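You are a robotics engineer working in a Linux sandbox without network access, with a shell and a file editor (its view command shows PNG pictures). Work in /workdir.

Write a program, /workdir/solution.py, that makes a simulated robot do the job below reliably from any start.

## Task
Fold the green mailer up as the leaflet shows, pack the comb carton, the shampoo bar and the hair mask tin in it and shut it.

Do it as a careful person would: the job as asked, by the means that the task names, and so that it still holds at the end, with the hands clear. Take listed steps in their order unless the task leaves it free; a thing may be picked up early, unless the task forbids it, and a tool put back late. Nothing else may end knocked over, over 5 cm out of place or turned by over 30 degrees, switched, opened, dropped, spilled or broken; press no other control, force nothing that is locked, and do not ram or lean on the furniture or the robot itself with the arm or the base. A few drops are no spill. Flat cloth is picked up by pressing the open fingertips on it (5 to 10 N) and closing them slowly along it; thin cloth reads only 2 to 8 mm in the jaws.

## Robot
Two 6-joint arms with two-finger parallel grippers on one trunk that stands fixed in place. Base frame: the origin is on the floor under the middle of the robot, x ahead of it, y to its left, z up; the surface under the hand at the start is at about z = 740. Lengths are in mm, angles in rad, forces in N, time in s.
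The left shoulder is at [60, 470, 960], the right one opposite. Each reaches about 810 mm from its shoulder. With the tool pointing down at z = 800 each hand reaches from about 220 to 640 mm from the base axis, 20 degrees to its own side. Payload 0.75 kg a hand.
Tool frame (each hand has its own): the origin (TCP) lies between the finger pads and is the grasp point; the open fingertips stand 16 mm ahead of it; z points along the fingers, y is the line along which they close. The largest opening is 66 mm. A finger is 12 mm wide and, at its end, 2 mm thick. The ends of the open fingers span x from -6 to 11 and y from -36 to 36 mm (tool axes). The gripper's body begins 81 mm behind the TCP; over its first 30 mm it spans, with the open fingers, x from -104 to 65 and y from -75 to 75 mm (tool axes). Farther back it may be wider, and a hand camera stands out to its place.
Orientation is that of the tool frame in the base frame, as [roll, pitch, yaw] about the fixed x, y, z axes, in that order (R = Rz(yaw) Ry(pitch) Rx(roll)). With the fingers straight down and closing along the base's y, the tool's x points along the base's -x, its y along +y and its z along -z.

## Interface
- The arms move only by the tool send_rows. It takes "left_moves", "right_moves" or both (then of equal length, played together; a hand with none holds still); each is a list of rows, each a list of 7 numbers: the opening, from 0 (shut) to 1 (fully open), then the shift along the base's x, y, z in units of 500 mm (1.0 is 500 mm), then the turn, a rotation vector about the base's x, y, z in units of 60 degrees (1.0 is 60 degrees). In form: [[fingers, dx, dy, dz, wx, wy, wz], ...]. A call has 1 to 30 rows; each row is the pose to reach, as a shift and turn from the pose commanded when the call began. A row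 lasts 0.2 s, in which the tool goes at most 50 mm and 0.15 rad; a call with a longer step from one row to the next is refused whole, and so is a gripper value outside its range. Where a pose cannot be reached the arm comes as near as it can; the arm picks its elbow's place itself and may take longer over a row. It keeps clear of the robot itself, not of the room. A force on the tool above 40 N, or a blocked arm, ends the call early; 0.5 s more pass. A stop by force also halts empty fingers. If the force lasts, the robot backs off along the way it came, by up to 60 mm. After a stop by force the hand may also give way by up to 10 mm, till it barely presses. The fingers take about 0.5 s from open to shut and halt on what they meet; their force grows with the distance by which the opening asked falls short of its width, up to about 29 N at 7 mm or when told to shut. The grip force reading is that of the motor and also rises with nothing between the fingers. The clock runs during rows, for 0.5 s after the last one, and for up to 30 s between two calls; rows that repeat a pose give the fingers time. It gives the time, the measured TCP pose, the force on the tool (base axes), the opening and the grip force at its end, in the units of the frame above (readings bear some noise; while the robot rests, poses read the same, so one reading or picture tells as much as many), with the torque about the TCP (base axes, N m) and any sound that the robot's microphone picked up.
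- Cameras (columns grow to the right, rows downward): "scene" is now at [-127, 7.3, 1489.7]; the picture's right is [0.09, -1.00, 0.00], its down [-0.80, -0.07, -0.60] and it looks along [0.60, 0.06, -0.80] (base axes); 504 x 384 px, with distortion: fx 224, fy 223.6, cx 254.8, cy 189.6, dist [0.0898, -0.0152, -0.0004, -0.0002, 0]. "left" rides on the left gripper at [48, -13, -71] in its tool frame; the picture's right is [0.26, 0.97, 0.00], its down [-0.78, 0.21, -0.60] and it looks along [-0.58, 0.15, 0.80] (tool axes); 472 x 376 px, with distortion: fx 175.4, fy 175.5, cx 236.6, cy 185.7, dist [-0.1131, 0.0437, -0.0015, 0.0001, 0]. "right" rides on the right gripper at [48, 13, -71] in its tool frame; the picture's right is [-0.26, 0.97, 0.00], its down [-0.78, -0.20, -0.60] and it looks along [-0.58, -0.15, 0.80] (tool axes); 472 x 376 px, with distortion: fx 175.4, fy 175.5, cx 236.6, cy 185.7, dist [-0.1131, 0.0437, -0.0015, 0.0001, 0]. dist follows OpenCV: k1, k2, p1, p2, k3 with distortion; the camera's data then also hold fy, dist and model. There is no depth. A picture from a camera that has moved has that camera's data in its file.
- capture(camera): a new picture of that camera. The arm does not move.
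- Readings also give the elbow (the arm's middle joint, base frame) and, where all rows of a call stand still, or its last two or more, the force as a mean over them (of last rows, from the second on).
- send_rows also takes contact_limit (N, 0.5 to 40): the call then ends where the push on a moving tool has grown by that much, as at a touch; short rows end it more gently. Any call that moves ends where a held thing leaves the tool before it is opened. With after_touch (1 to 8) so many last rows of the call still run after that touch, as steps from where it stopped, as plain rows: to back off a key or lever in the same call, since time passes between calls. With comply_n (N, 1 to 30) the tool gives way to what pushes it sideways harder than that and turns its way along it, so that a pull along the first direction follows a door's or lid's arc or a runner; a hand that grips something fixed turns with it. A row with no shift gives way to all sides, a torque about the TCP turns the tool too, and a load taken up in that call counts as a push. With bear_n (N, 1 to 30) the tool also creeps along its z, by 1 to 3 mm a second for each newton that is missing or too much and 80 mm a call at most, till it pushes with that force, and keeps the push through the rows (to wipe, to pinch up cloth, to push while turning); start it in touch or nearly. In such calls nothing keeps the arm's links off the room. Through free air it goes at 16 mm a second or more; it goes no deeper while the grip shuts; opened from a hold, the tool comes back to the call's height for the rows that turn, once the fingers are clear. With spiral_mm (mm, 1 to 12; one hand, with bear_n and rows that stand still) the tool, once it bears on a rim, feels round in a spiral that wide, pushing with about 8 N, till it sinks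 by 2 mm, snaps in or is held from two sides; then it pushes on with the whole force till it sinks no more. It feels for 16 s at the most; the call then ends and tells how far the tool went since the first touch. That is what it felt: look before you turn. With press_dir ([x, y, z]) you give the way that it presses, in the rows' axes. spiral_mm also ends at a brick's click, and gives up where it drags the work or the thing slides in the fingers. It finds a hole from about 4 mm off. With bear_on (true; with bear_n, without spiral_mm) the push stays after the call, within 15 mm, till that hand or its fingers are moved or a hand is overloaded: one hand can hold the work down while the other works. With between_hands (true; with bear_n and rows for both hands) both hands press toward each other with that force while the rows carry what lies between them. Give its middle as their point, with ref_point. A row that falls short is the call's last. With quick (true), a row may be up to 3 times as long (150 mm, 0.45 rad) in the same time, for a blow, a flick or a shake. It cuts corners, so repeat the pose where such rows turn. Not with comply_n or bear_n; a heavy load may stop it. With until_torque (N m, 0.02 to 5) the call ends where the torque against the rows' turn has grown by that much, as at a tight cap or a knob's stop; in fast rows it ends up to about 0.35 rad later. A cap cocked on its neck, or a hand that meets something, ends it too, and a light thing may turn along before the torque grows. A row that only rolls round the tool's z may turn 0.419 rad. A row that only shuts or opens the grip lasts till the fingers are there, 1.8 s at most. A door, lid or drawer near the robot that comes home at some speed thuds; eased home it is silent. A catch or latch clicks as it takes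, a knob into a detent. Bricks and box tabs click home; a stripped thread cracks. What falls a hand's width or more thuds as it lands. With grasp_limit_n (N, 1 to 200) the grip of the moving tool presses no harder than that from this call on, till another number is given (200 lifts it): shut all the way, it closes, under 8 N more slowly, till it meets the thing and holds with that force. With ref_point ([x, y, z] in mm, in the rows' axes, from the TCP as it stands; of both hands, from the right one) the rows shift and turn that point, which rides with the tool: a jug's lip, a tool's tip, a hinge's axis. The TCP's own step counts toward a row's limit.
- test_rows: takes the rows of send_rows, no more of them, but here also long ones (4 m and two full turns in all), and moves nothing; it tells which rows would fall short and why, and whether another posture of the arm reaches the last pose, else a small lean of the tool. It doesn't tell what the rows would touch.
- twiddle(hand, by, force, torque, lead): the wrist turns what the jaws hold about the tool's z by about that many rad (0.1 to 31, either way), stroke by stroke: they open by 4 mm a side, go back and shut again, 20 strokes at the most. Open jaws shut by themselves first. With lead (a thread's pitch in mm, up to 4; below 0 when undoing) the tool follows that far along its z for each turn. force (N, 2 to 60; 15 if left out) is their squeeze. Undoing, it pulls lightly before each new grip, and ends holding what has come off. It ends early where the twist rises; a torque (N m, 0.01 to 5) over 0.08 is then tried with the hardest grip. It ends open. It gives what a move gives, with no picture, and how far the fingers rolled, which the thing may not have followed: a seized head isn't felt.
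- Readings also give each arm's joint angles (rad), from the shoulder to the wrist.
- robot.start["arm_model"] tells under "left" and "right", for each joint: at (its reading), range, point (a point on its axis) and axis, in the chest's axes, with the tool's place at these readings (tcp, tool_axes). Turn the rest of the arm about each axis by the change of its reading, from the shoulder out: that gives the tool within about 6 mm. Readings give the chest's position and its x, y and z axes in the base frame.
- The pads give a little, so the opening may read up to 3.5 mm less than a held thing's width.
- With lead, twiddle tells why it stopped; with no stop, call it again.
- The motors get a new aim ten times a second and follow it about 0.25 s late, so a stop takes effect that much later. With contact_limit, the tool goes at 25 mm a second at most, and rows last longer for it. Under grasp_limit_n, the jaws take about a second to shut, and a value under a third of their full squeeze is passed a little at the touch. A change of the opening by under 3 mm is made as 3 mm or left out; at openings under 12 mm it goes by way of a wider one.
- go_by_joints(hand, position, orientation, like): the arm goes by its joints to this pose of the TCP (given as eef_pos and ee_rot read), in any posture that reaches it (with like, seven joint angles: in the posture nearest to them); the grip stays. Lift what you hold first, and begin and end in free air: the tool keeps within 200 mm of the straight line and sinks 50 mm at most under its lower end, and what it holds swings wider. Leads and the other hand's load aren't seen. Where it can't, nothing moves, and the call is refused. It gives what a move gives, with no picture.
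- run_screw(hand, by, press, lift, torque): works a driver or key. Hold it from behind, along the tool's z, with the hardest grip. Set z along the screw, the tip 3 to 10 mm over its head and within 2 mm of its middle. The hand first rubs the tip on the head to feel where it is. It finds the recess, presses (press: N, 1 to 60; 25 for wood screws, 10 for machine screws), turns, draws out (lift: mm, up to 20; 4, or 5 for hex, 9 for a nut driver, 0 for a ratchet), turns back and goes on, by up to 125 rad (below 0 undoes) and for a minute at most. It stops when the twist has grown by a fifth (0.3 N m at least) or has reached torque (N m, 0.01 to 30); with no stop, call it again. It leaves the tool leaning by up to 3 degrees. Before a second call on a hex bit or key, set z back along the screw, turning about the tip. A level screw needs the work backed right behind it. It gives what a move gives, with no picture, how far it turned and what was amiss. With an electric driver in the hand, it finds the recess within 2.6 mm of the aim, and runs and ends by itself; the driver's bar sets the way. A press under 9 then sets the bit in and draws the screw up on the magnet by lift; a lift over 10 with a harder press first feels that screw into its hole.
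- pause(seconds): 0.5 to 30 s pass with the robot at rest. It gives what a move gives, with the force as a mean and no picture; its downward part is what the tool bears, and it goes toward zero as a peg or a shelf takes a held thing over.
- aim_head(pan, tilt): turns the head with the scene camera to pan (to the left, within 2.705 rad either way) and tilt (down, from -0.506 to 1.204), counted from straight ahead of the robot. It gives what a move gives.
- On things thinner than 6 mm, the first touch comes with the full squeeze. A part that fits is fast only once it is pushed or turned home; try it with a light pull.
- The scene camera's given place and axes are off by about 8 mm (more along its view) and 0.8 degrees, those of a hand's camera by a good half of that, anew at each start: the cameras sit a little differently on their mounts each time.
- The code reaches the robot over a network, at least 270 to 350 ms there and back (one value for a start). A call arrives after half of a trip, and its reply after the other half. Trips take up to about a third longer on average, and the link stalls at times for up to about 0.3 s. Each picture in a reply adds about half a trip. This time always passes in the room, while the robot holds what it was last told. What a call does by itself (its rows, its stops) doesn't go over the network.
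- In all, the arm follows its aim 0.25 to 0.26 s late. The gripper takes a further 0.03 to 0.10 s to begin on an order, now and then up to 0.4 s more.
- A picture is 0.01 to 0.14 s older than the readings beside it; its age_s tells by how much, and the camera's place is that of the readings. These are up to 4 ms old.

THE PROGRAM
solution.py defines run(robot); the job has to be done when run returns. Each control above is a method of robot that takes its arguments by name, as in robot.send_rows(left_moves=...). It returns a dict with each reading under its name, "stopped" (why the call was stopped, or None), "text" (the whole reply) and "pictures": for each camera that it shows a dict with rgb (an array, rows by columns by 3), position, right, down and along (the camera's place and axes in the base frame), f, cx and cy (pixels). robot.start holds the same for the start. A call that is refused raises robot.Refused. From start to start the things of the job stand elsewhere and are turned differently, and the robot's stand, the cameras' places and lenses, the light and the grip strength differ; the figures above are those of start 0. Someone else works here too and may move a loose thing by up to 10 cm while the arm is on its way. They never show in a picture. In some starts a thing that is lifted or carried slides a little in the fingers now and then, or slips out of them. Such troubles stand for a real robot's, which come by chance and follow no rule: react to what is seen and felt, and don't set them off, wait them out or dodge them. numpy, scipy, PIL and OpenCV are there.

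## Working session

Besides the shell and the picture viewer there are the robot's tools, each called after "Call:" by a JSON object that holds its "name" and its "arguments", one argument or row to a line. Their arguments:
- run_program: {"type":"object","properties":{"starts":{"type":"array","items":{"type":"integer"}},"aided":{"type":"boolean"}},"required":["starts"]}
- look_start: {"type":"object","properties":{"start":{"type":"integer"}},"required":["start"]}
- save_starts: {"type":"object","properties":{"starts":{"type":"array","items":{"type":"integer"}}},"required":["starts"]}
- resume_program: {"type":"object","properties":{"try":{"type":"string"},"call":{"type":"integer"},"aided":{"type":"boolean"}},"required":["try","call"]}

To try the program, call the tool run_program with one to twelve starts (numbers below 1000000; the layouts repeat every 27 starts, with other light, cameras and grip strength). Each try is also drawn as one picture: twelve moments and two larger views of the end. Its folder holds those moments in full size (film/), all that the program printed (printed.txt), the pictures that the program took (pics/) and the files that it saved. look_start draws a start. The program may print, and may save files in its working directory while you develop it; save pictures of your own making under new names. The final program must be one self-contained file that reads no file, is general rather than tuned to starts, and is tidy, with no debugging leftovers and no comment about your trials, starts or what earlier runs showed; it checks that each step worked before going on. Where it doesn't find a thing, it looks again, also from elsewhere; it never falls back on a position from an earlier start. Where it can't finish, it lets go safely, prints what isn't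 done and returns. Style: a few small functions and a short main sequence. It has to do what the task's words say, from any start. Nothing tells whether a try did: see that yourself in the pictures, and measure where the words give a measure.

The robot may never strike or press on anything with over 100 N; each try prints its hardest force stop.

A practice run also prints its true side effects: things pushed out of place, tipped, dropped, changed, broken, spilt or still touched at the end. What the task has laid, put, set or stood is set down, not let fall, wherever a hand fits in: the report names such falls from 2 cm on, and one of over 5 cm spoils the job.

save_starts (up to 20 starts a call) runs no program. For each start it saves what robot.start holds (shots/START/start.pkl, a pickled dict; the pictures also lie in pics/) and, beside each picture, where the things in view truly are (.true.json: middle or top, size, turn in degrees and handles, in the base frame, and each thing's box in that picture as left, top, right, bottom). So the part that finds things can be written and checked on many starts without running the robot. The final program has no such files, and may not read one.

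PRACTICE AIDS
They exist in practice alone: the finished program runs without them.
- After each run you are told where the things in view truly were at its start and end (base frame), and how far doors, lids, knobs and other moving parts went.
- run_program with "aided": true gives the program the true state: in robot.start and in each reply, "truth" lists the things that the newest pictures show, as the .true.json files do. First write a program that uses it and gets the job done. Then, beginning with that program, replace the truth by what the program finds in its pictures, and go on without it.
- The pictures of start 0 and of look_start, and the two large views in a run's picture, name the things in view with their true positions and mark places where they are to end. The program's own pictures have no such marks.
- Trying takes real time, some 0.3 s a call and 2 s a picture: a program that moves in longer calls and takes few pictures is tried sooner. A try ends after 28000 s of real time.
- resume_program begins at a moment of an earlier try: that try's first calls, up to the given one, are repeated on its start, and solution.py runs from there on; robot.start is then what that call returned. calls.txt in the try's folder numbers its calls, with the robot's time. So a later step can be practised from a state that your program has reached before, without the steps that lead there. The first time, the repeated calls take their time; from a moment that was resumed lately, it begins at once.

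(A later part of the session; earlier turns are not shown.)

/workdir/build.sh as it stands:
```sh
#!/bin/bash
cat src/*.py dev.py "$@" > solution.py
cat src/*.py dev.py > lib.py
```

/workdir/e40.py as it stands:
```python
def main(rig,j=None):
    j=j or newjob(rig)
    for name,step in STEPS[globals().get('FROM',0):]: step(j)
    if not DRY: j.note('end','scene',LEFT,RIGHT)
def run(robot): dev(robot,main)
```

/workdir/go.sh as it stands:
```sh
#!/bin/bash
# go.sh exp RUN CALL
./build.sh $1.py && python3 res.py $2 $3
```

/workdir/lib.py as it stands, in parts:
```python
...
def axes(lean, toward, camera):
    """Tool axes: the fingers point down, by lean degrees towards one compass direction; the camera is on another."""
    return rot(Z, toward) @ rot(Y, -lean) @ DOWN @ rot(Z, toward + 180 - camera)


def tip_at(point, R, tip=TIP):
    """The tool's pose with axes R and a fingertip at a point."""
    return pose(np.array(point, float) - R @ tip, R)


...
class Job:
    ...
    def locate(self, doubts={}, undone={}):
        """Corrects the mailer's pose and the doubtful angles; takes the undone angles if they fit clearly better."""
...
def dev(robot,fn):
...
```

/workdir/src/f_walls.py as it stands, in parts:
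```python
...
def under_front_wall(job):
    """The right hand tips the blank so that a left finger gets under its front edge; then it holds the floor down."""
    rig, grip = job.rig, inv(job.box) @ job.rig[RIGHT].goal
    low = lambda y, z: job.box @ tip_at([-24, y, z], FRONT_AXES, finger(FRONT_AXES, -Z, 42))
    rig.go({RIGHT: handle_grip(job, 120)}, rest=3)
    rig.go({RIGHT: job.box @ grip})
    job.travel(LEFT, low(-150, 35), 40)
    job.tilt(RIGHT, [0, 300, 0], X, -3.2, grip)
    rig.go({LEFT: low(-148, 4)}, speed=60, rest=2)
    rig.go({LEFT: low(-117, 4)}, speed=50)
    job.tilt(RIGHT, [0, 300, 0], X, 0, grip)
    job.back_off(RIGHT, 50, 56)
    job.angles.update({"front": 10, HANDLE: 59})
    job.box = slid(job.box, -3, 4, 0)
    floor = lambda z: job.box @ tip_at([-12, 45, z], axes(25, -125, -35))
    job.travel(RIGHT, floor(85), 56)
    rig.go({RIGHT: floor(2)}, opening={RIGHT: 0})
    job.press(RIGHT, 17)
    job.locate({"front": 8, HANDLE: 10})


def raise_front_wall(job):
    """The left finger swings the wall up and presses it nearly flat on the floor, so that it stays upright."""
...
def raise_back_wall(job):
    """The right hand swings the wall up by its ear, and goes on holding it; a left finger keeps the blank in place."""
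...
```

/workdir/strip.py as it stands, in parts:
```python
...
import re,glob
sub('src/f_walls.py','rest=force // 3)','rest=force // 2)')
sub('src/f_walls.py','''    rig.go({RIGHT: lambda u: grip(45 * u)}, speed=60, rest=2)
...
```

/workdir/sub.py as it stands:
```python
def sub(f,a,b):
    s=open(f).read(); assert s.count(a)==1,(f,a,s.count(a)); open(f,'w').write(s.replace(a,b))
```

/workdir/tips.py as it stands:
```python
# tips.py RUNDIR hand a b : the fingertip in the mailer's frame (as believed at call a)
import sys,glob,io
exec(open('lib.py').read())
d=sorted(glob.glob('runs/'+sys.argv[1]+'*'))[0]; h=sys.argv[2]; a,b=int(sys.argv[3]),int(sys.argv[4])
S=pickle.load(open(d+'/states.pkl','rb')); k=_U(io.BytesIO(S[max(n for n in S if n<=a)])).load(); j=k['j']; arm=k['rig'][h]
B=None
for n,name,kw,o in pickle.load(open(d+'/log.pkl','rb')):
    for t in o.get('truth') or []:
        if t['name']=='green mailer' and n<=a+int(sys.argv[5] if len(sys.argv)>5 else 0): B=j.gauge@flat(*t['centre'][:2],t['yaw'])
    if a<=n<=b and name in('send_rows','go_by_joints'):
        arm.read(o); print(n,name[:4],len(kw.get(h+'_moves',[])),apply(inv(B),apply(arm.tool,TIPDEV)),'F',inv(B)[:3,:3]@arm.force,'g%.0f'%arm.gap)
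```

```bash
cd /workdir && cat sub.py; cat res.py; python3 - <<'E'
from sub import sub
sub('src/f_walls.py','tip_at([-12, 45, z], axes(25, -125, -35))','tip_at([-12, 28, z], axes(25, -125, -35))')
E
cat > e58.py <<'E'
def main(rig,j=None):
    under_front_wall(j); raise_front_wall(j); raise_back_wall(j); j.locate()
def run(robot): dev(robot,main)
E
python3 dry.py e58.py 095_start140 92; python3 dry.py e40.py L 0 | grep -i "wall\|hh"
```

```text
def sub(f,a,b):
    s=open(f).read(); assert s.count(a)==1,(f,a,s.count(a)); open(f,'w').write(s.replace(a,b))
# res.py RUN CALL : appends the kept state to solution.py
import sys,pickle,base64,zlib,glob
d=glob.glob('/workdir/runs/'+sys.argv[1]+'*')[0]
S=pickle.load(open(d+'/states.pkl','rb')); n=int(sys.argv[2])
open('/workdir/solution.py','a').write('\nRESUME=(%d,%r)\n'%(n,base64.b64encode(zlib.compress(S[n]))))
print(d)
   16s before raise_front_wall {'l.fing-front': 5, 'r.fing-floor': 9} 
   29s before raise_back_wall {'hh': 17, 'l.fing-front': 0, 'l.rail-front': 0, 'l.rail-left front ear': 0, 'l.cam-front': 9} 
   47s end {'l.low': 17, 'r.low': 16, 'r.cam-lid': 0, 'r.cam-right wing': 0, 'r.fing-back': 0, 'r.fing-lid': 0, 'r.fing-right wing': 0, 'r.rail-lid': 0, 'r.rail-right wing': 0, 'r.body-lid': 0, 'r.body-tuck': 0, 'r.body-right wing': 0, 'r.mount-right front ear': 7} 
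0 rows time 47
  146s before raise_front_wall {'l.fing-front': 5, 'r.fing-floor': 9} 
  159s before raise_back_wall {'hh': 17, 'l.fing-front': 0, 'l.rail-front': 0, 'l.rail-left front ear': 0, 'l.cam-front': 9} 
  208s before fold_front_ear {'hh': 26, 'r.mount-front': 9, 'r.mount-right front ear': 6, 'r.cam-lid': 0, 'r.cam-right wing': 0, 'r.fing-back': 0, 'r.fing-lid': 0, 'r.fing-right wing': 0, 'r.rail-lid': 0, 'r.rail-right wing': 0, 'r.body-lid': 0, 'r.body-tuck': 0, 'r.body-right wing': 0, 'r.mount-lid': 5, 'r.mount-tuck': 4, 'r.mount-right wing': 8} 
  257s before dip_inner_wall {'l.low': 19} 
  301s before fold_front_ear {'hh': 24} 
  336s before curl_side {'hh': 26, 'r.fing-front': 0, 'r.fing-right wing': 6, 'r.rail-tuck': 2, 'l.fing-front': 0} 
  351s before dip_inner_wall {'r.low': 19} 
```

```bash
cd /workdir && ./go.sh e58 095_start140 92
```

```text
/workdir/runs/095_start140
```

Call:
{"name": "resume_program", "arguments": {
  "try": "runs/095_start140",
  "call": 92,
  "aided": true
}}

```text
start 140: the program ran to its end; ended at 319 s after 23 calls; force stops 0; side effects: order box right back ear is still touched; picture: runs/096_start140/film.png
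truly, at the start (base frame, mm): green mailer middle [307.0, -153.0, 741.0], turned -118.0 degrees; comb carton middle [555.0, -45.0, 748.0], turned 176.0 degrees; green mailer inside top [311.0, -155.0, 743.0], turned -118.0 degrees; shampoo bar middle [333.0, 109.0, 750.0], turned 79.0 degrees; hair mask tin middle [502.0, 80.0, 749.0], turned 101.0 degrees; green mailer back wall middle [391.0, -198.0, 741.0], turned to -0.0 degrees (shut 90.0, open 0.0); green mailer lid middle [473.0, -241.0, 741.0], turned to -0.0 degrees (shut 90.0, open 0.0); green mailer right back ear middle [335.0, -300.0, 741.0], turned to 0.0 degrees (shut 90.0, open 0.0); green mailer left back ear middle [444.0, -94.0, 741.0], turned to 0.0 degrees (shut 90.0, open 0.0); green mailer right outer wall middle [247.0, -267.0, 741.0], turned to -0.0 degrees (shut 90.0, open 0.0); green mailer right lid wing middle [422.0, -337.0, 741.0], turned to 0.0 degrees (shut 90.0, open 0.0); green mailer left outer wall middle [367.0, -39.0, 741.0], turned to -0.0 degrees (shut 90.0, open 0.0); green mailer left lid wing middle [524.0, -145.0, 741.0], turned to 0.0 degrees (shut 90.0, open 0.0); green mailer left inner wall middle [404.0, 29.0, 741.0], turned to 0.0 degrees (shut 90.0, open 0.0); green mailer front wall middle [224.0, -109.0, 741.0], turned to 0.0 degrees (shut 90.0, open 0.0); green mailer left wall top middle [386.0, -5.0, 741.0], turned to 0.0 degrees (shut 90.0, open 0.0)
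truly, at the end (base frame, mm): green mailer middle [380.0, -54.0, 742.0], turned -145.0 degrees; comb carton middle [352.0, -766.0, 748.0], turned 59.0 degrees; green mailer inside top [382.0, -57.0, 743.0], turned -145.0 degrees; shampoo bar middle [350.0, -640.0, 750.0], turned 60.0 degrees; green mailer right back ear middle [323.0, -132.0, 775.0], turned to 86.9 degrees (shut 90.0, open 0.0); green mailer right outer wall middle [274.0, -128.0, 741.0], turned to 0.0 degrees (shut 90.0, open 0.0); green mailer right wall top middle [242.0, -150.0, 742.0], turned to 0.0 degrees (shut 90.0, open 0.0); green mailer right front ear middle [247.0, -56.0, 776.0], turned to -39.3 degrees (shut 90.0, open 0.0); green mailer front wall middle [347.0, -7.0, 777.0], turned to 92.7 degrees (shut 90.0, open 0.0); green mailer back wall middle [413.0, -101.0, 777.0], turned to 91.6 degrees (shut 90.0, open 0.0); green mailer right inner wall middle [211.0, -172.0, 742.0], turned to 0.0 degrees (shut 90.0, open 0.0); green mailer right lid wing middle [322.0, -161.0, 870.0], turned to 0.3 degrees (shut 90.0, open 0.0); green mailer left front ear middle [428.0, 70.0, 776.0], turned to -39.3 degrees (shut 90.0, open 0.0); green mailer lid middle [411.0, -99.0, 870.0], turned to -0.0 degrees (shut 90.0, open 0.0); green mailer left outer wall middle [485.0, 20.0, 742.0], turned to -0.0 degrees (shut 90.0, open 0.0); green mailer left back ear middle [508.0, -34.0, 776.0], turned to 1.2 degrees (shut 90.0, open 0.0)
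truly, parts that move: green mailer back wall turns from 90 (shut) to 0 (open) degrees: -0 at the start, -0.5 to 91.6 on the way, 91.6 at the end; green mailer lid turns from 90 (shut) to 0 (open) degrees: -0 at the start, -0 to 0.9 on the way, -0 at the end; green mailer right back ear turns from 90 (shut) to 0 (open) degrees: 0 at the start, 0 to 89.7 on the way, 86.9 at the end; green mailer left back ear turns from 90 (shut) to 0 (open) degrees: 0 at the start, 0 to 1.4 on the way, 1.2 at the end; green mailer right outer wall turns from 90 (shut) to 0 (open) degrees: -0 at the start, -0.1 to 0.5 on the way, 0 at the end; green mailer right lid wing turns from 90 (shut) to 0 (open) degrees: 0 at the start, 0 to 0.3 on the way, 0.3 at the end; green mailer left outer wall turns from 90 (shut) to 0 (open) degrees: -0 at the start, -0 to 0.6 on the way, -0 at the end; green mailer left lid wing turns from 90 (shut) to 0 (open) degrees: 0 at the start, 0 to 1.3 on the way, 1.3 at the end
```

```bash
cd /workdir && cut -c1-230 runs/096_start140/out.txt; python3 tips.py 096_start140 left 99 106;  python3 tips.py 096_start140 right 97 106; grep -h "under_front_wall box" -B1 runs/095*/out.txt | grep moved
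```

```text
>> under_front_wall
KEPT at call 92
   [99] moved [ 0.9  2.7 -0.3] fit0.88 err[-3.9  1.6  0.1] F 11(11) rbe 55(60)
[99 274s] under_front_wall box[372, -49, 741] -142 t0 | F10 lfe1 lbe1 rbe59 lw1 | l [ -15 -112   19] e[-1  1 -1] F[ 3 -4 -4] g40 | r [-12  25   3] e[1 0 1] F[13  9 20] g0
>> raise_front_wall
KEPT at call 99
   [102] moved [ 0.8  2.6 -1.3] fit0.81 err[-2.   0.8 -0.2] F 72(70) ALT -0.15 F0
[102 278s] raise_front_wall box[375, -51, 741] -143 t0 | F70 lfe1 lbe1 rbe59 lw1 | l [-17 -76  64] e[ 2 -3 -2] F[-13  11   6] g22 | r [-12  26   3] e[2 3 1] F[ 5  2 11] g0
   [106] moved [ 2.   5.4 -0.9] fit0.85 err[-0.   1.2 -0.1] F 93(93) lfe -38(-39) rfe -34(-39)
[106 293s] raise_front_wall box[378, -55, 741] -144 t0 | F93 lfe-39 rfe-39 lbe1 rbe59 | l [ -52 -117  111] e[-1 -1 -2] F[ 9 -9 -8] g22 | r [ 7 52 90] e[ 1  0 -2] F[11 11 -6] g0
>> raise_back_wall
KEPT at call 106
   [110] moved [ 0.9 -1.2  0.2] fit0.78 err[ 0.9 -0.   0.1] rbe 60(59)
[110 303s] raise_back_wall box[378, -55, 741] -144 t0 | F93 lfe-39 rfe-39 rbe59 | l [  40 -104   39] e[0 0 0] F[-1  2 -1] g0 | r [104  86  92] e[0 0 0] F[2 2 4] g60
   [115] moved [-2.9 -0.1 -1.2] fit0.51 err[ 0.3 -0.5 -0.1]
[115 318s] main box[380, -54, 742] -145 t0 | F92 B91 lfe-39 rfe-39 rbe86 | l [   8 -131   74] e[-1 -1  0] F[ 4 -7 -9] g0 | r [93 22  7] e[ 0 -2 -1] F[-1 -4 12] g2
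100 send 6 [-21.6 -71.3  63.6] F [  3.2 -16.8   5.8] g22
103 send 30 [-23.6   1.2  29.9] F [-0.8  9.8 16.7] g20
104 send 30 [ -57.1 -105.3  111. ] F [-1.5 12.1 -8.3] g22
97 send 6 [-15.5  27.    3. ] F [-16.3   0.7  19.8] g0
100 send 6 [-15.   30.1   3.2] F [-4.9  1.1 11.4] g0
103 send 30 [-15.3  32.    3.1] F [-3.9  2.6 12.3] g0
104 send 30 [ 8.3 61.5 90.3] F [-15.3  -2.   -6.5] g0
   [126] moved [-0.3 -0.6 -1.2] fit0.86 err[-2.3 -1.8 -0.3] F 12(9) rbe 56(60)
   [129] moved [ 2.6 -0.9 -0.8] fit0.87 err[-2.4  0.3 -0.4] F 11(8) rbe 56(60)
   [99] moved [-1.1  0.8  0.3] fit0.83 err[-6.   1.2  0.6] F 11(9) rbe 51(59)
   [113] moved [ 1.2  1.7 -0.4] fit0.86 err[-2.3  0.6 -0.4] F 12(9) rbe 58(60)
   [124] moved [ 0.7 -0.1  0.4] fit0.88 err[-2.4  0.4  0.4] F 11(9) rbe 54(60)
   [116] moved [ 1.9  2.5 -0.2] fit0.86 err[-3.7 -0.8  0.5] F 11(7) rbe 55(59)
```

```bash
cd /workdir && ./build.sh e40.py
```

```text
(no output)
```

Call:
{"name": "run_program", "arguments": {
  "starts": [141,142,143,144,145,146,147,148],
  "aided": true
}}

```text
start 141: the program ran to its end; ended at 970 s after 316 calls; force stops 0; side effects: none; picture: runs/097_start141/film.png
truly, at the start (base frame, mm): green mailer middle [330.0, -105.0, 741.0], turned -90.0 degrees; comb carton middle [405.0, 205.0, 748.0], turned -58.0 degrees; green mailer inside top [334.0, -105.0, 743.0], turned -90.0 degrees; shampoo bar middle [301.0, 190.0, 750.0], turned -109.0 degrees; hair mask tin middle [597.0, 232.0, 749.0], turned 55.0 degrees; green mailer back wall middle [425.0, -105.0, 741.0], turned to -0.0 degrees (shut 90.0, open 0.0); green mailer left outer wall middle [331.0, 24.0, 741.0], turned to -0.0 degrees (shut 90.0, open 0.0); green mailer front wall middle [236.0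, -104.0, 741.0], turned to 0.0 degrees (shut 90.0, open 0.0); green mailer left back ear middle [424.0, 11.0, 741.0], turned to 0.0 degrees (shut 90.0, open 0.0); green mailer left front ear middle [238.0, 12.0, 741.0], turned to -0.0 degrees (shut 90.0, open 0.0); green mailer left wall top middle [331.0, 63.0, 741.0], turned to 0.0 degrees (shut 90.0, open 0.0); green mailer right outer wall middle [330.0, -234.0, 741.0], turned to -0.0 degrees (shut 90.0, open 0.0); green mailer right back ear middle [423.0, -222.0, 741.0], turned to 0.0 degrees (shut 90.0, open 0.0); green mailer left inner wall middle [331.0, 101.0, 741.0], turned to 0.0 degrees (shut 90.0, open 0.0); green mailer right front ear middle [237.0, -221.0, 741.0], turned to -0.0 degrees (shut 90.0, open 0.0); green mailer lid middle [518.0, -106.0, 741.0], turned to -0.0 degrees (shut 90.0, open 0.0)
truly, at the end (base frame, mm): green mailer right wall top middle [423.0, -107.0, 812.0], turned to 90.5 degrees (shut 90.0, open 0.0); green mailer right outer wall middle [423.0, -111.0, 777.0], turned to 89.6 degrees (shut 90.0, open 0.0); green mailer left wall top middle [411.0, 73.0, 813.0], turned to 89.4 degrees (shut 90.0, open 0.0); green mailer left outer wall middle [411.0, 76.0, 777.0], turned to 89.6 degrees (shut 90.0, open 0.0); green mailer left inner wall middle [412.0, 69.0, 778.0], turned to 90.1 degrees (shut 90.0, open 0.0); green mailer lid middle [417.0, -17.0, 810.0], turned to 91.2 degrees (shut 90.0, open 0.0); green mailer front wall middle [358.0, -21.0, 777.0], turned to 89.3 degrees (shut 90.0, open 0.0)
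truly, parts that move: green mailer back wall turns from 90 (shut) to 0 (open) degrees: -0 at the start, -0.2 to 92.3 on the way, 91.1 at the end; green mailer left outer wall turns from 90 (shut) to 0 (open) degrees: -0 at the start, -0 to 90.3 on the way, 89.6 at the end; green mailer front wall turns from 90 (shut) to 0 (open) degrees: 0 at the start, 0 to 159.4 on the way, 89.3 at the end; green mailer left back ear turns from 90 (shut) to 0 (open) degrees: 0 at the start, 0 to 105.9 on the way, 89.5 at the end; green mailer left front ear turns from 90 (shut) to 0 (open) degrees: -0 at the start, -71.4 to 127.3 on the way, 89.5 at the end; green mailer left wall top turns from 90 (shut) to 0 (open) degrees: 0 at the start, 0 to 97.7 on the way, 89.4 at the end; green mailer right outer wall turns from 90 (shut) to 0 (open) degrees: -0 at the start, -0.1 to 90.3 on the way, 89.6 at the end; green mailer right back ear turns from 90 (shut) to 0 (open) degrees: 0 at the start, 0 to 159.1 on the way, 89.5 at the end

start 142: the program ran to its end; ended at 692 s after 246 calls; force stops 0; side effects: none; picture: runs/097_start142/film.png
truly, at the start (base frame, mm): green mailer middle [299.0, -259.0, 741.0], turned -106.0 degrees; comb carton middle [603.0, -47.0, 748.0], turned 1.0 degrees; green mailer inside top [303.0, -260.0, 743.0], turned -106.0 degrees; shampoo bar middle [407.0, 65.0, 750.0], turned -90.0 degrees; hair mask tin middle [457.0, -37.0, 749.0], turned -37.0 degrees; green mailer back wall middle [390.0, -285.0, 741.0], turned to -0.0 degrees (shut 90.0, open 0.0); green mailer right back ear middle [356.0, -396.0, 741.0], turned to 0.0 degrees (shut 90.0, open 0.0); green mailer right outer wall middle [263.0, -383.0,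 741.0], turned to -0.0 degrees (shut 90.0, open 0.0); green mailer left inner wall middle [356.0, -61.0, 741.0], turned to 0.0 degrees (shut 90.0, open 0.0); green mailer right wall top middle [252.0, -420.0, 741.0], turned to 0.0 degrees (shut 90.0, open 0.0); green mailer left wall top middle [345.0, -97.0, 741.0], turned to 0.0 degrees (shut 90.0, open 0.0); green mailer front wall middle [208.0, -233.0, 741.0], turned to 0.0 degrees (shut 90.0, open 0.0); green mailer lid middle [479.0, -311.0, 741.0], turned to -0.0 degrees (shut 90.0, open 0.0); green mailer right front ear middle [177.0, -345.0, 741.0], turned to -0.0 degrees (shut 90.0, open 0.0); green mailer right lid wing middle [449.0, -415.0, 741.0], turned to 0.0 degrees (shut 90.0, open 0.0); green mailer left front ear middle [242.0, -121.0, 741.0], turned to -0.0 degrees (shut 90.0, open 0.0)
truly, at the end (base frame, mm): green mailer middle [396.0, -19.0, 741.0], turned -90.0 degrees; comb carton middle [344.0, -661.0, 768.0], turned -98.0 degrees; green mailer inside top [400.0, -19.0, 743.0], turned -90.0 degrees; shampoo bar middle [344.0, -643.0, 750.0], turned -141.0 degrees; hair mask tin middle [474.0, -643.0, 749.0], turned -157.0 degrees; green mailer left lid wing middle [457.0, 90.0, 870.0], turned to 0.8 degrees (shut 90.0, open 0.0); green mailer left wall top middle [396.0, 72.0, 813.0], turned to 90.4 degrees (shut 90.0, open 0.0); green mailer left outer wall middle [396.0, 75.0, 777.0], turned to 89.6 degrees (shut 90.0, open 0.0); green mailer left inner wall middle [396.0, 68.0, 778.0], turned to 89.0 degrees (shut 90.0, open 0.0); green mailer lid middle [457.0, -19.0, 870.0], turned to -1.1 degrees (shut 90.0, open 0.0); green mailer front wall middle [337.0, -18.0, 777.0], turned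 to 90.4 degrees (shut 90.0, open 0.0); green mailer tuck flap middle [460.0, -19.0, 959.0], turned to -0.1 degrees (shut 90.0, open 0.0); green mailer back wall middle [455.0, -19.0, 777.0], turned to 89.3 degrees (shut 90.0, open 0.0); green mailer right wall top middle [396.0, -109.0, 812.0], turned to 92.0 degrees (shut 90.0, open 0.0); green mailer right inner wall middle [396.0, -105.0, 777.0], turned to 87.4 degrees (shut 90.0, open 0.0); green mailer right outer wall middle [395.0, -112.0, 777.0], turned to 89.6 degrees (shut 90.0, open 0.0)
truly, parts that move: green mailer back wall turns from 90 (shut) to 0 (open) degrees: -0 at the start, -0.3 to 92.3 on the way, 89.3 at the end; green mailer right back ear turns from 90 (shut) to 0 (open) degrees: 0 at the start, 0 to 160.3 on the way, 89.5 at the end; green mailer right outer wall turns from 90 (shut) to 0 (open) degrees: -0 at the start, -0 to 90.3 on the way, 89.6 at the end; green mailer left inner wall turns from 90 (shut) to 0 (open) degrees: 0 at the start, 0 to 109.9 on the way, 89 at the end; green mailer right wall top turns from 90 (shut) to 0 (open) degrees: 0 at the start, 0 to 95.3 on the way, 92 at the end; green mailer left wall top turns from 90 (shut) to 0 (open) degrees: 0 at the start, 0 to 98.1 on the way, 90.4 at the end; green mailer front wall turns from 90 (shut) to 0 (open) degrees: 0 at the start, 0 to 159.8 on the way, 90.4 at the end; green mailer lid turns from 90 (shut) to 0 (open) degrees: -0 at the start, -1.5 to 0.9 on the way, -1.1 at the end

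start 143: the program ran to its end; ended at 521 s after 181 calls; force stops 1, the hardest at 59 N; side effects: order box right back ear is still touched; order box left inner is still touched; picture: runs/097_start143/film.png
truly, at the start (base frame, mm): green mailer middle [353.0, -99.0, 741.0], turned -116.0 degrees; comb carton middle [586.0, 181.0, 748.0], turned -138.0 degrees; green mailer inside top [357.0, -101.0, 743.0], turned -116.0 degrees; shampoo bar middle [316.0, 224.0, 750.0], turned 36.0 degrees; hair mask tin middle [472.0, 227.0, 749.0], turned 7.0 degrees; green mailer front wall middle [269.0, -57.0, 741.0], turned to 0.0 degrees (shut 90.0, open 0.0); green mailer left inner wall middle [445.0, 86.0, 741.0], turned to 0.0 degrees (shut 90.0, open 0.0); green mailer right outer wall middle [296.0, -215.0, 741.0], turned to -0.0 degrees (shut 90.0, open 0.0); green mailer back wall middle [438.0, -141.0, 741.0], turned to -0.0 degrees (shut 90.0, open 0.0); green mailer right front ear middle [218.0, -162.0, 741.0], turned to -0.0 degrees (shut 90.0, open 0.0); green mailer right back ear middle [385.0, -245.0, 741.0], turned to 0.0 degrees (shut 90.0, open 0.0); green mailer right wall top middle [278.0, -249.0, 741.0], turned to 0.0 degrees (shut 90.0, open 0.0); green mailer left wall top middle [428.0, 51.0, 741.0], turned to 0.0 degrees (shut 90.0, open 0.0); green mailer left outer wall middle [411.0, 16.0, 741.0], turned to -0.0 degrees (shut 90.0, open 0.0); green mailer left front ear middle [322.0, 47.0, 741.0], turned to -0.0 degrees (shut 90.0, open 0.0); green mailer right inner wall middle [261.0, -284.0, 741.0], turned to 0.0 degrees (shut 90.0, open 0.0)
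truly, at the end (base frame, mm): green mailer middle [372.0, -53.0, 742.0], turned -115.0 degrees; comb carton middle [350.0, -767.0, 748.0], turned 80.0 degrees; green mailer inside top [376.0, -55.0, 743.0], turned -115.0 degrees; shampoo bar middle [351.0, -640.0, 750.0], turned -120.0 degrees; green mailer right back ear middle [364.0, -147.0, 776.0], turned to 93.3 degrees (shut 90.0, open 0.0); green mailer left front ear middle [379.0, 43.0, 777.0], turned to 89.5 degrees (shut 90.0, open 0.0); green mailer left outer wall middle [411.0, 32.0, 777.0], turned to 89.7 degrees (shut 90.0, open 0.0); green mailer left inner wall middle [408.0, 25.0, 779.0], turned to 100.7 degrees (shut 90.0, open 0.0); green mailer right outer wall middle [318.0, -170.0, 742.0], turned to 0.4 degrees (shut 90.0, open 0.0); green mailer left back ear middle [439.0, 15.0, 776.0], turned to 89.5 degrees (shut 90.0, open 0.0); green mailer left wall top middle [410.0, 29.0, 813.0], turned to 78.6 degrees (shut 90.0, open 0.0); green mailer right wall top middle [301.0, -205.0, 742.0], turned to 0.0 degrees (shut 90.0, open 0.0); green mailer right front ear middle [256.0, -121.0, 775.0], turned to -38.2 degrees (shut 90.0, open 0.0); green mailer back wall middle [425.0, -78.0, 777.0], turned to 90.5 degrees (shut 90.0, open 0.0); green mailer front wall middle [317.0, -28.0, 777.0], turned to 87.4 degrees (shut 90.0, open 0.0); green mailer right lid wing middle [379.0, -176.0, 870.0], turned to 0.2 degrees (shut 90.0, open 0.0)
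truly, parts that move: green mailer front wall turns from 90 (shut) to 0 (open) degrees: 0 at the start, 0 to 159.5 on the way, 87.4 at the end; green mailer left inner wall turns from 90 (shut) to 0 (open) degrees: 0 at the start, 0 to 109.5 on the way, 100.7 at the end; green mailer right outer wall turns from 90 (shut) to 0 (open) degrees: -0 at the start, -0.1 to 0.6 on the way, 0.4 at the end; green mailer back wall turns from 90 (shut) to 0 (open) degrees: -0 at the start, -0.6 to 92.3 on the way, 90.5 at the end; green mailer right front ear turns from 90 (shut) to 0 (open) degrees: -0 at the start, -71.7 to -0 on the way, -38.2 at the end; green mailer right back ear turns from 90 (shut) to 0 (open) degrees: 0 at the start, 0 to 94.5 on the way, 93.3 at the end; green mailer right wall top turns from 90 (shut) to 0 (open) degrees: 0 at the start, 0 to 0 on the way, 0 at the end; green mailer left wall top turns from 90 (shut) to 0 (open) degrees: 0 at the start, 0 to 98.3 on the way, 78.6 at the end

start 144: the program ran to its end; ended at 917 s after 301 calls; force stops 0; side effects: none; picture: runs/097_start144/film.png
truly, at the start (base frame, mm): green mailer middle [345.0, -78.0, 741.0], turned -98.0 degrees; comb carton middle [568.0, 249.0, 748.0], turned 157.0 degrees; green mailer inside top [349.0, -79.0, 743.0], turned -98.0 degrees; shampoo bar middle [431.0, 246.0, 750.0], turned 174.0 degrees; hair mask tin middle [485.0, 117.0, 749.0], turned -18.0 degrees; green mailer front wall middle [252.0, -65.0, 741.0], turned to 0.0 degrees (shut 90.0, open 0.0); green mailer left front ear middle [269.0, 50.0, 741.0], turned to -0.0 degrees (shut 90.0, open 0.0); green mailer right front ear middle [237.0, -180.0, 741.0], turned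 to -0.0 degrees (shut 90.0, open 0.0); green mailer left outer wall middle [363.0, 50.0, 741.0], turned to -0.0 degrees (shut 90.0, open 0.0); green mailer right outer wall middle [327.0, -206.0, 741.0], turned to -0.0 degrees (shut 90.0, open 0.0); green mailer back wall middle [439.0, -91.0, 741.0], turned to -0.0 degrees (shut 90.0, open 0.0); green mailer left wall top middle [368.0, 88.0, 741.0], turned to 0.0 degrees (shut 90.0, open 0.0); green mailer right wall top middle [322.0, -244.0, 741.0], turned to 0.0 degrees (shut 90.0, open 0.0); green mailer left back ear middle [453.0, 24.0, 741.0], turned to 0.0 degrees (shut 90.0, open 0.0); green mailer right back ear middle [421.0, -206.0, 741.0], turned to 0.0 degrees (shut 90.0, open 0.0); green mailer left inner wall middle [374.0, 126.0, 741.0], turned to 0.0 degrees (shut 90.0, open 0.0)
truly, at the end (base frame, mm): green mailer right wall top middle [424.0, -111.0, 813.0], turned to 89.9 degrees (shut 90.0, open 0.0); green mailer right outer wall middle [424.0, -114.0, 777.0], turned to 89.6 degrees (shut 90.0, open 0.0); green mailer right inner wall middle [424.0, -107.0, 778.0], turned to 89.5 degrees (shut 90.0, open 0.0); green mailer left wall top middle [416.0, 69.0, 812.0], turned to 90.5 degrees (shut 90.0, open 0.0); green mailer left outer wall middle [415.0, 73.0, 777.0], turned to 89.6 degrees (shut 90.0, open 0.0); green mailer lid middle [420.0, -21.0, 810.0], turned to 91.2 degrees (shut 90.0, open 0.0); green mailer front wall middle [360.0, -23.0, 777.0], turned to 89.3 degrees (shut 90.0, open 0.0)
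truly, parts that move: green mailer front wall turns from 90 (shut) to 0 (open) degrees: 0 at the start, 0 to 159.3 on the way, 89.3 at the end; green mailer left front ear turns from 90 (shut) to 0 (open) degrees: -0 at the start, -70.8 to 127.9 on the way, 89.5 at the end; green mailer right front ear turns from 90 (shut) to 0 (open) degrees: -0 at the start, -70.8 to 123.2 on the way, 89.5 at the end; green mailer left outer wall turns from 90 (shut) to 0 (open) degrees: -0 at the start, -0 to 90.3 on the way, 89.6 at the end; green mailer right outer wall turns from 90 (shut) to 0 (open) degrees: -0 at the start, -0 to 90.3 on the way, 89.6 at the end; green mailer back wall turns from 90 (shut) to 0 (open) degrees: -0 at the start, -0.1 to 92.3 on the way, 91.1 at the end; green mailer left wall top turns from 90 (shut) to 0 (open) degrees: 0 at the start, 0 to 98 on the way, 90.5 at the end; green mailer right wall top turns from 90 (shut) to 0 (open) degrees: 0 at the start, 0 to 97.5 on the way, 89.9 at the end

start 145: the program ran to its end; ended at 602 s after 204 calls; force stops 1, the hardest at 40 N; side effects: order box left side is still touched; order box left inner is still touched; picture: runs/097_start145/film.png
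truly, at the start (base frame, mm): green mailer middle [327.0, -95.0, 741.0], turned -52.0 degrees; comb carton middle [444.0, 229.0, 748.0], turned -83.0 degrees; green mailer inside top [330.0, -92.0, 743.0], turned -52.0 degrees; shampoo bar middle [557.0, 222.0, 750.0], turned -52.0 degrees; hair mask tin middle [345.0, 185.0, 749.0], turned 160.0 degrees; green mailer back wall middle [402.0, -37.0, 741.0], turned to -0.0 degrees (shut 90.0, open 0.0); green mailer left back ear middle [329.0, 54.0, 741.0], turned to 0.0 degrees (shut 90.0, open 0.0); green mailer left outer wall middle [248.0, 7.0, 741.0], turned to -0.0 degrees (shut 90.0, open 0.0); green mailer right back ear middle [472.0, -129.0, 741.0], turned to 0.0 degrees (shut 90.0, open 0.0); green mailer front wall middle [253.0, -153.0, 741.0], turned to 0.0 degrees (shut 90.0, open 0.0); green mailer lid middle [475.0, 21.0, 741.0], turned to -0.0 degrees (shut 90.0, open 0.0); green mailer right outer wall middle [407.0, -196.0, 741.0], turned to -0.0 degrees (shut 90.0, open 0.0); green mailer left wall top middle [224.0, 37.0, 741.0], turned to 0.0 degrees (shut 90.0, open 0.0); green mailer left lid wing middle [408.0, 106.0, 741.0], turned to 0.0 degrees (shut 90.0, open 0.0); green mailer left front ear middle [182.0, -61.0, 741.0], turned to -0.0 degrees (shut 90.0, open 0.0); green mailer right wall top middle [431.0, -227.0, 741.0], turned to 0.0 degrees (shut 90.0, open 0.0)
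truly, at the end (base frame, mm): green mailer middle [388.0, 29.0, 749.0], turned -78.0 degrees; comb carton middle [485.0, -638.0, 748.0], turned -160.0 degrees; green mailer inside top [392.0, 30.0, 750.0], turned -78.0 degrees; hair mask tin middle [356.0, -641.0, 749.0], turned 81.0 degrees; green mailer left inner wall middle [369.0, 116.0, 779.0], turned to 98.7 degrees (shut 90.0, open 0.0); green mailer left outer wall middle [367.0, 122.0, 777.0], turned to 89.7 degrees (shut 90.0, open 0.0); green mailer left wall top middle [367.0, 122.0, 813.0], turned to 81.6 degrees (shut 90.0, open 0.0); green mailer right inner wall middle [432.0, -172.0, 764.0], turned to 0.0 degrees (shut 90.0, open 0.0); green mailer front wall middle [330.0, 19.0, 784.0], turned to 91.0 degrees (shut 90.0, open 0.0); green mailer right wall top middle [424.0, -135.0, 761.0], turned to 0.0 degrees (shut 90.0, open 0.0); green mailer back wall middle [445.0, 44.0, 784.0], turned to 89.3 degrees (shut 90.0, open 0.0); green mailer left lid wing middle [423.0, 157.0, 869.0], turned to 1.0 degrees (shut 90.0, open 0.0); green mailer right outer wall middle [416.0, -97.0, 758.0], turned to 0.1 degrees (shut 90.0, open 0.0); green mailer lid middle [446.0, 51.0, 877.0], turned to -1.3 degrees (shut 90.0, open 0.0); green mailer right front ear middle [376.0, -66.0, 789.0], turned to 83.7 degrees (shut 90.0, open 0.0); green mailer right back ear middle [439.0, -49.0, 790.0], turned to 90.0 degrees (shut 90.0, open 0.0)
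truly, parts that move: green mailer back wall turns from 90 (shut) to 0 (open) degrees: -0 at the start, -0.5 to 92.3 on the way, 89.3 at the end; green mailer left back ear turns from 90 (shut) to 0 (open) degrees: 0 at the start, 0 to 107.2 on the way, 89.5 at the end; green mailer left outer wall turns from 90 (shut) to 0 (open) degrees: -0 at the start, -0 to 90.4 on the way, 89.7 at the end; green mailer right back ear turns from 90 (shut) to 0 (open) degrees: 0 at the start, 0 to 160.4 on the way, 90 at the end; green mailer front wall turns from 90 (shut) to 0 (open) degrees: 0 at the start, 0 to 159.3 on the way, 91 at the end; green mailer lid turns from 90 (shut) to 0 (open) degrees: -0 at the start, -1.3 to 0.8 on the way, -1.3 at the end; green mailer right outer wall turns from 90 (shut) to 0 (open) degrees: -0 at the start, -0.1 to 0.6 on the way, 0.1 at the end; green mailer left wall top turns from 90 (shut) to 0 (open) degrees: 0 at the start, 0 to 99.1 on the way, 81.6 at the end

start 146: the program ran to its end; ended at 959 s after 315 calls; force stops 0; side effects: none; picture: runs/097_start146/film.png
truly, at the start (base frame, mm): green mailer middle [388.0, -117.0, 741.0], turned -119.0 degrees; comb carton middle [605.0, 161.0, 748.0], turned -67.0 degrees; green mailer inside top [391.0, -119.0, 743.0], turned -119.0 degrees; shampoo bar middle [366.0, 145.0, 750.0], turned -83.0 degrees; hair mask tin middle [497.0, 172.0, 749.0], turned 87.0 degrees; green mailer left front ear middle [362.0, 30.0, 741.0], turned to -0.0 degrees (shut 90.0, open 0.0); green mailer left inner wall middle [487.0, 64.0, 741.0], turned to 0.0 degrees (shut 90.0, open 0.0); green mailer left wall top middle [468.0, 31.0, 741.0], turned to 0.0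 degrees (shut 90.0, open 0.0); green mailer front wall middle [305.0, -71.0, 741.0], turned to 0.0 degrees (shut 90.0, open 0.0); green mailer right front ear middle [250.0, -174.0, 741.0], turned to -0.0 degrees (shut 90.0, open 0.0); green mailer right outer wall middle [326.0, -230.0, 741.0], turned to -0.0 degrees (shut 90.0, open 0.0); green mailer left outer wall middle [450.0, -3.0, 741.0], turned to -0.0 degrees (shut 90.0, open 0.0); green mailer right wall top middle [307.0, -264.0, 741.0], turned to 0.0 degrees (shut 90.0, open 0.0); green mailer right back ear middle [414.0, -263.0, 741.0], turned to 0.0 degrees (shut 90.0, open 0.0); green mailer back wall middle [471.0, -162.0, 741.0], turned to -0.0 degrees (shut 90.0, open 0.0); green mailer right inner wall middle [289.0, -297.0, 741.0], turned to 0.0 degrees (shut 90.0, open 0.0)
truly, at the end (base frame, mm): green mailer right wall top middle [435.0, -107.0, 813.0], turned to 90.3 degrees (shut 90.0, open 0.0); green mailer right outer wall middle [436.0, -110.0, 777.0], turned to 89.6 degrees (shut 90.0, open 0.0); green mailer right inner wall middle [435.0, -103.0, 778.0], turned to 89.1 degrees (shut 90.0, open 0.0); green mailer left wall top middle [425.0, 73.0, 813.0], turned to 89.4 degrees (shut 90.0, open 0.0); green mailer left outer wall middle [425.0, 76.0, 777.0], turned to 89.6 degrees (shut 90.0, open 0.0); green mailer left inner wall middle [425.0, 69.0, 778.0], turned to 90.1 degrees (shut 90.0, open 0.0); green mailer lid middle [430.0, -17.0, 810.0], turned to 91.2 degrees (shut 90.0, open 0.0); green mailer front wall middle [371.0, -20.0, 777.0], turned to 89.3 degrees (shut 90.0, open 0.0)
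truly, parts that move: green mailer left front ear turns from 90 (shut) to 0 (open) degrees: -0 at the start, -70 to 128.2 on the way, 89.5 at the end; green mailer left inner wall turns from 90 (shut) to 0 (open) degrees: 0 at the start, 0 to 111.1 on the way, 90.1 at the end; green mailer left wall top turns from 90 (shut) to 0 (open) degrees: 0 at the start, 0 to 98.1 on the way, 89.4 at the end; green mailer front wall turns from 90 (shut) to 0 (open) degrees: 0 at the start, 0 to 159 on the way, 89.3 at the end; green mailer right front ear turns from 90 (shut) to 0 (open) degrees: -0 at the start, -70 to 123.7 on the way, 89.5 at the end; green mailer right outer wall turns from 90 (shut) to 0 (open) degrees: -0 at the start, -0.1 to 90.3 on the way, 89.6 at the end; green mailer left outer wall turns from 90 (shut) to 0 (open) degrees: -0 at the start, -0 to 90.4 on the way, 89.6 at the end; green mailer right wall top turns from 90 (shut) to 0 (open) degrees: 0 at the start, 0 to 98 on the way, 90.3 at the end

start 147: the program ran to its end; ended at 989 s after 338 calls; force stops 0; side effects: none; picture: runs/097_start147/film.png
truly, at the start (base frame, mm): green mailer middle [357.0, -157.0, 741.0], turned -117.0 degrees; comb carton middle [441.0, 167.0, 748.0], turned -130.0 degrees; green mailer inside top [361.0, -158.0, 743.0], turned -117.0 degrees; shampoo bar middle [594.0, 53.0, 750.0], turned -111.0 degrees; hair mask tin middle [321.0, 94.0, 749.0], turned -115.0 degrees; green mailer left inner wall middle [452.0, 27.0, 741.0], turned to 0.0 degrees (shut 90.0, open 0.0); green mailer back wall middle [442.0, -200.0, 741.0], turned to -0.0 degrees (shut 90.0, open 0.0); green mailer right outer wall middle [298.0, -271.0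, 741.0], turned to -0.0 degrees (shut 90.0, open 0.0); green mailer left wall top middle [434.0, -7.0, 741.0], turned to 0.0 degrees (shut 90.0, open 0.0); green mailer right back ear middle [387.0, -303.0, 741.0], turned to 0.0 degrees (shut 90.0, open 0.0); green mailer left front ear middle [328.0, -11.0, 741.0], turned to -0.0 degrees (shut 90.0, open 0.0); green mailer front wall middle [274.0, -114.0, 741.0], turned to 0.0 degrees (shut 90.0, open 0.0); green mailer right wall top middle [281.0, -306.0, 741.0], turned to 0.0 degrees (shut 90.0, open 0.0); green mailer right front ear middle [221.0, -218.0, 741.0], turned to -0.0 degrees (shut 90.0, open 0.0); green mailer left outer wall middle [416.0, -42.0, 741.0], turned to -0.0 degrees (shut 90.0, open 0.0); green mailer left back ear middle [493.0, -96.0, 741.0], turned to 0.0 degrees (shut 90.0, open 0.0)
truly, at the end (base frame, mm): green mailer right wall top middle [424.0, -105.0, 813.0], turned to 88.7 degrees (shut 90.0, open 0.0); green mailer right outer wall middle [424.0, -108.0, 777.0], turned to 89.6 degrees (shut 90.0, open 0.0); green mailer left wall top middle [414.0, 75.0, 813.0], turned to 89.3 degrees (shut 90.0, open 0.0); green mailer left outer wall middle [414.0, 79.0, 777.0], turned to 89.6 degrees (shut 90.0, open 0.0); green mailer left inner wall middle [414.0, 72.0, 778.0], turned to 90.1 degrees (shut 90.0, open 0.0); green mailer lid middle [419.0, -15.0, 810.0], turned to 91.2 degrees (shut 90.0, open 0.0); green mailer front wall middle [360.0, -18.0, 777.0], turned to 89.3 degrees (shut 90.0, open 0.0)
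truly, parts that move: green mailer left inner wall turns from 90 (shut) to 0 (open) degrees: 0 at the start, 0 to 107.9 on the way, 90.1 at the end; green mailer back wall turns from 90 (shut) to 0 (open) degrees: -0 at the start, -0.5 to 92.3 on the way, 91.1 at the end; green mailer right outer wall turns from 90 (shut) to 0 (open) degrees: -0 at the start, -0 to 90.3 on the way, 89.6 at the end; green mailer left wall top turns from 90 (shut) to 0 (open) degrees: 0 at the start, 0 to 97.9 on the way, 89.3 at the end; green mailer right back ear turns from 90 (shut) to 0 (open) degrees: 0 at the start, 0 to 159.1 on the way, 89.5 at the end; green mailer left front ear turns from 90 (shut) to 0 (open) degrees: -0 at the start, -72.3 to 127.2 on the way, 89.5 at the end; green mailer front wall turns from 90 (shut) to 0 (open) degrees: 0 at the start, -0.1 to 159.7 on the way, 89.3 at the end; green mailer right wall top turns from 90 (shut) to 0 (open) degrees: 0 at the start, 0 to 97.5 on the way, 88.7 at the end

start 148: the program ran to its end; ended at 910 s after 296 calls; force stops 0; side effects: none; picture: runs/097_start148/film.png
truly, at the start (base frame, mm): green mailer middle [299.0, -200.0, 741.0], turned -109.0 degrees; comb carton middle [544.0, -54.0, 748.0], turned 172.0 degrees; green mailer inside top [303.0, -201.0, 743.0], turned -109.0 degrees; shampoo bar middle [401.0, 115.0, 750.0], turned -41.0 degrees; hair mask tin middle [527.0, 161.0, 749.0], turned -67.0 degrees; green mailer left inner wall middle [365.0, -4.0, 741.0], turned to 0.0 degrees (shut 90.0, open 0.0); green mailer left wall top middle [353.0, -41.0, 741.0], turned to 0.0 degrees (shut 90.0, open 0.0); green mailer left front ear middle [248.0, -60.0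, 741.0], turned to -0.0 degrees (shut 90.0, open 0.0); green mailer left outer wall middle [341.0, -78.0, 741.0], turned to -0.0 degrees (shut 90.0, open 0.0); green mailer back wall middle [389.0, -230.0, 741.0], turned to -0.0 degrees (shut 90.0, open 0.0); green mailer right back ear middle [351.0, -340.0, 741.0], turned to 0.0 degrees (shut 90.0, open 0.0); green mailer right outer wall middle [258.0, -322.0, 741.0], turned to -0.0 degrees (shut 90.0, open 0.0); green mailer lid middle [477.0, -260.0, 741.0], turned to -0.0 degrees (shut 90.0, open 0.0); green mailer right lid wing middle [442.0, -362.0, 741.0], turned to 0.0 degrees (shut 90.0, open 0.0); green mailer right wall top middle [246.0, -359.0, 741.0], turned to 0.0 degrees (shut 90.0, open 0.0); green mailer right inner wall middle [234.0, -395.0, 741.0], turned to 0.0 degrees (shut 90.0, open 0.0)
truly, at the end (base frame, mm): green mailer right wall top middle [419.0, -115.0, 813.0], turned to 89.6 degrees (shut 90.0, open 0.0); green mailer right outer wall middle [419.0, -118.0, 777.0], turned to 89.6 degrees (shut 90.0, open 0.0); green mailer left wall top middle [414.0, 66.0, 812.0], turned to 90.9 degrees (shut 90.0, open 0.0); green mailer left outer wall middle [414.0, 69.0, 777.0], turned to 89.6 degrees (shut 90.0, open 0.0); green mailer left inner wall middle [415.0, 62.0, 777.0], turned to 88.5 degrees (shut 90.0, open 0.0); green mailer lid middle [417.0, -25.0, 810.0], turned to 91.3 degrees (shut 90.0, open 0.0); green mailer front wall middle [357.0, -26.0, 777.0], turned to 89.3 degrees (shut 90.0, open 0.0)
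truly, parts that move: green mailer left inner wall turns from 90 (shut) to 0 (open) degrees: 0 at the start, 0 to 109.7 on the way, 88.5 at the end; green mailer left wall top turns from 90 (shut) to 0 (open) degrees: 0 at the start, 0 to 97.8 on the way, 90.9 at the end; green mailer left front ear turns from 90 (shut) to 0 (open) degrees: -0 at the start, -69.8 to 127.5 on the way, 89.5 at the end; green mailer left outer wall turns from 90 (shut) to 0 (open) degrees: -0 at the start, -0 to 90.3 on the way, 89.6 at the end; green mailer back wall turns from 90 (shut) to 0 (open) degrees: -0 at the start, -0.5 to 92.3 on the way, 91 at the end; green mailer right back ear turns from 90 (shut) to 0 (open) degrees: 0 at the start, 0 to 161.6 on the way, 89.5 at the end; green mailer right outer wall turns from 90 (shut) to 0 (open) degrees: -0 at the start, -0.2 to 90.3 on the way, 89.6 at the end; green mailer lid turns from 90 (shut) to 0 (open) degrees: -0 at the start, -1.4 to 91.3 on the way, 91.3 at the end
```

```bash
cd /workdir; python3 an.py | grep -v "^ *$" | cut -c1-620
```

```text
097_start141 ph:_ ph:20 rfw:71 rfw:92 fbe:101/90 fls:81/91 diw:87/65/_ {183 mv6 fit0.48 err2} ls:80/_ fbe:89/89 diw:_/82/70 ls:82/79 ps:81/79 ps:81/90 {243 mv2 fit0.56 err5} st:-1/62/98/99 comb[0 -2 11] t0 sham[0 1 29] t0 hair[0 -2 48] t0 e:91/_/89/_/89/90/98/98 968s clicks ['178', '178', '219', '219'] 
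097_start142 ph:_ ph:19 rfw:71 rfw:93 fbe:105/87 fls:81/90 diw:86/69/_ ls:79/_ fbe:89/89 diw:_/81/70 ls:81/81 ps:81/81 ps:81/92 
  [220] comb carton NOT SEEN
  [224] comb carton NOT SEEN
  [225] comb carton NOT SEEN
  [227] comb carton NOT SEEN
  [231] comb carton NOT SEEN
  [236] comb carton NOT SEEN
  [242] comb carton NOT SEEN
  EXC the comb carton could not be picked up [('g', 1773), ('pack', 1497), ('g', 1773), ('pack_good', 1485), ('store', 1424), ('shift', 1378), ('pick', 1361)]
   clicks ['149', '149', '188', '188'] ['press_side right@198', 'press_side left@202', 'pack@207', 'pack_good comb carton@207']
097_start143 ph:_ ph:_ ph:20 rfw:71 rfw:92 fbe:105/88 fls:82/90 diw:86/69/_ 
  EXC stopped in row 2 (left hand): the force on the tool passed its limit at 59 N (the readings [('g', 1773), ('fold_left_side', 1227), ('g', 1773), ('lock_side', 1176), ('run', 310), ('send', 342)]
   clicks [] ['fold_front_ear left@152', 'curl_side left@164', 'dip_inner_wall left@165', 'lock_side left@170'] [179] ['stops so far: 1, the hardest at 59 N', 'stopped in row 2 (left hand): the force on the tool passed its limit at 59 N (the readings are from af [180] ['stops so far: 1, the hardest at 59 N'] [181] ['stops so far: 1, the hardest at 59 N']
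097_start144 ph:_ ph:16 rfw:69 rfw:92 fbe:105/86 fls:81/92 diw:87/65/_ {171 mv4 fit0.46 err2} ls:80/_ fbe:89/90 diw:_/81/68 ls:81/80 ps:81/80 {220 mv4 fit0.49 err1} ps:81/90 st:-1/63/98/99 comb[2 -6 11] t0 sham[0 -4 29] t0 hair[0 -2 48] t0 e:91/_/89/_/90/89/98/98 915s clicks ['167', '167', '207', '207'] 
097_start145 ph:_ ph:21 rfw:73 rfw:92 fbe:100/88 fls:80/90 diw:86/69/_ {173 mv2 fit0.49 err3} ls:80/_ fbe:89/90 {204 mv0 fit0.00 err4} diw:89/81/_ 
  EXC stopped in row 10 (right hand): the force on the tool passed its limit at 40 N (the readin [('g', 1773), ('fold_right_side', 1248), ('g', 1773), ('dip_inner_wall', 1161), ('_locate', 1740), ('locate', 872), ('shot', 865), ('look', 365), ('run', 310), ('sen
   clicks ['169', '169'] ['fold_back_ear right@183', 'fold_front_ear right@188', 'curl_side right@200', 'dip_inner_wall right@201'] [202] ['stops so far: 1, the hardest at 40 N', 'stopped in row 10 (right hand): the force on the tool passed its limit at 40 N (the readings are from  [203] ['stops so far: 1, the hardest at 40 N'] [204] ['stops so far: 1, the hardest at 40 N']
097_start146 
  [82] comb carton NOT SEEN
   ph:_ ph:20 rfw:70 rfw:92 fbe:101/90 fls:81/90 diw:86/69/_ {180 mv2 fit0.46 err1} ls:80/_ fbe:89/89 diw:_/81/70 ls:81/80 ps:81/80 ps:81/90 {246 mv2 fit0.56 err7} st:_/63/99/99 comb[-1 -2 11] t0 sham[-1 0 28] t0 hair[0 1 47] t0 e:91/_/89/_/89/90/99/98 957s clicks ['176', '176', '221', '221'] 
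097_start147 ph:_ ph:20 rfw:69 rfw:92 fbe:102/90 fls:82/90 diw:89/70/_ {193 mv2 fit0.48 err1} ls:80/_ fbe:89/89 diw:_/80/71 ls:81/80 ps:81/80 ps:81/89 st:-1/62/98/98 comb[2 -4 11] t0 sham[0 -3 28] t0 hair[0 -3 47] t0 e:91/_/89/_/89/88/98/98 988s clicks ['189', '189', '234', '234'] 
097_start148 ph:_ ph:21 rfw:70 rfw:92 fbe:101/89 fls:82/91 diw:87/68/_ ls:80/_ fbe:89/90 diw:_/82/70 ls:82/80 ps:82/80 ps:82/90 st:-1/63/98/98 comb[1 -1 11] t0 sham[-1 1 29] t0 hair[-1 0 48] t0 e:91/_/89/_/90/89/98/98 909s clicks ['156', '156', '201', '201'] 
```

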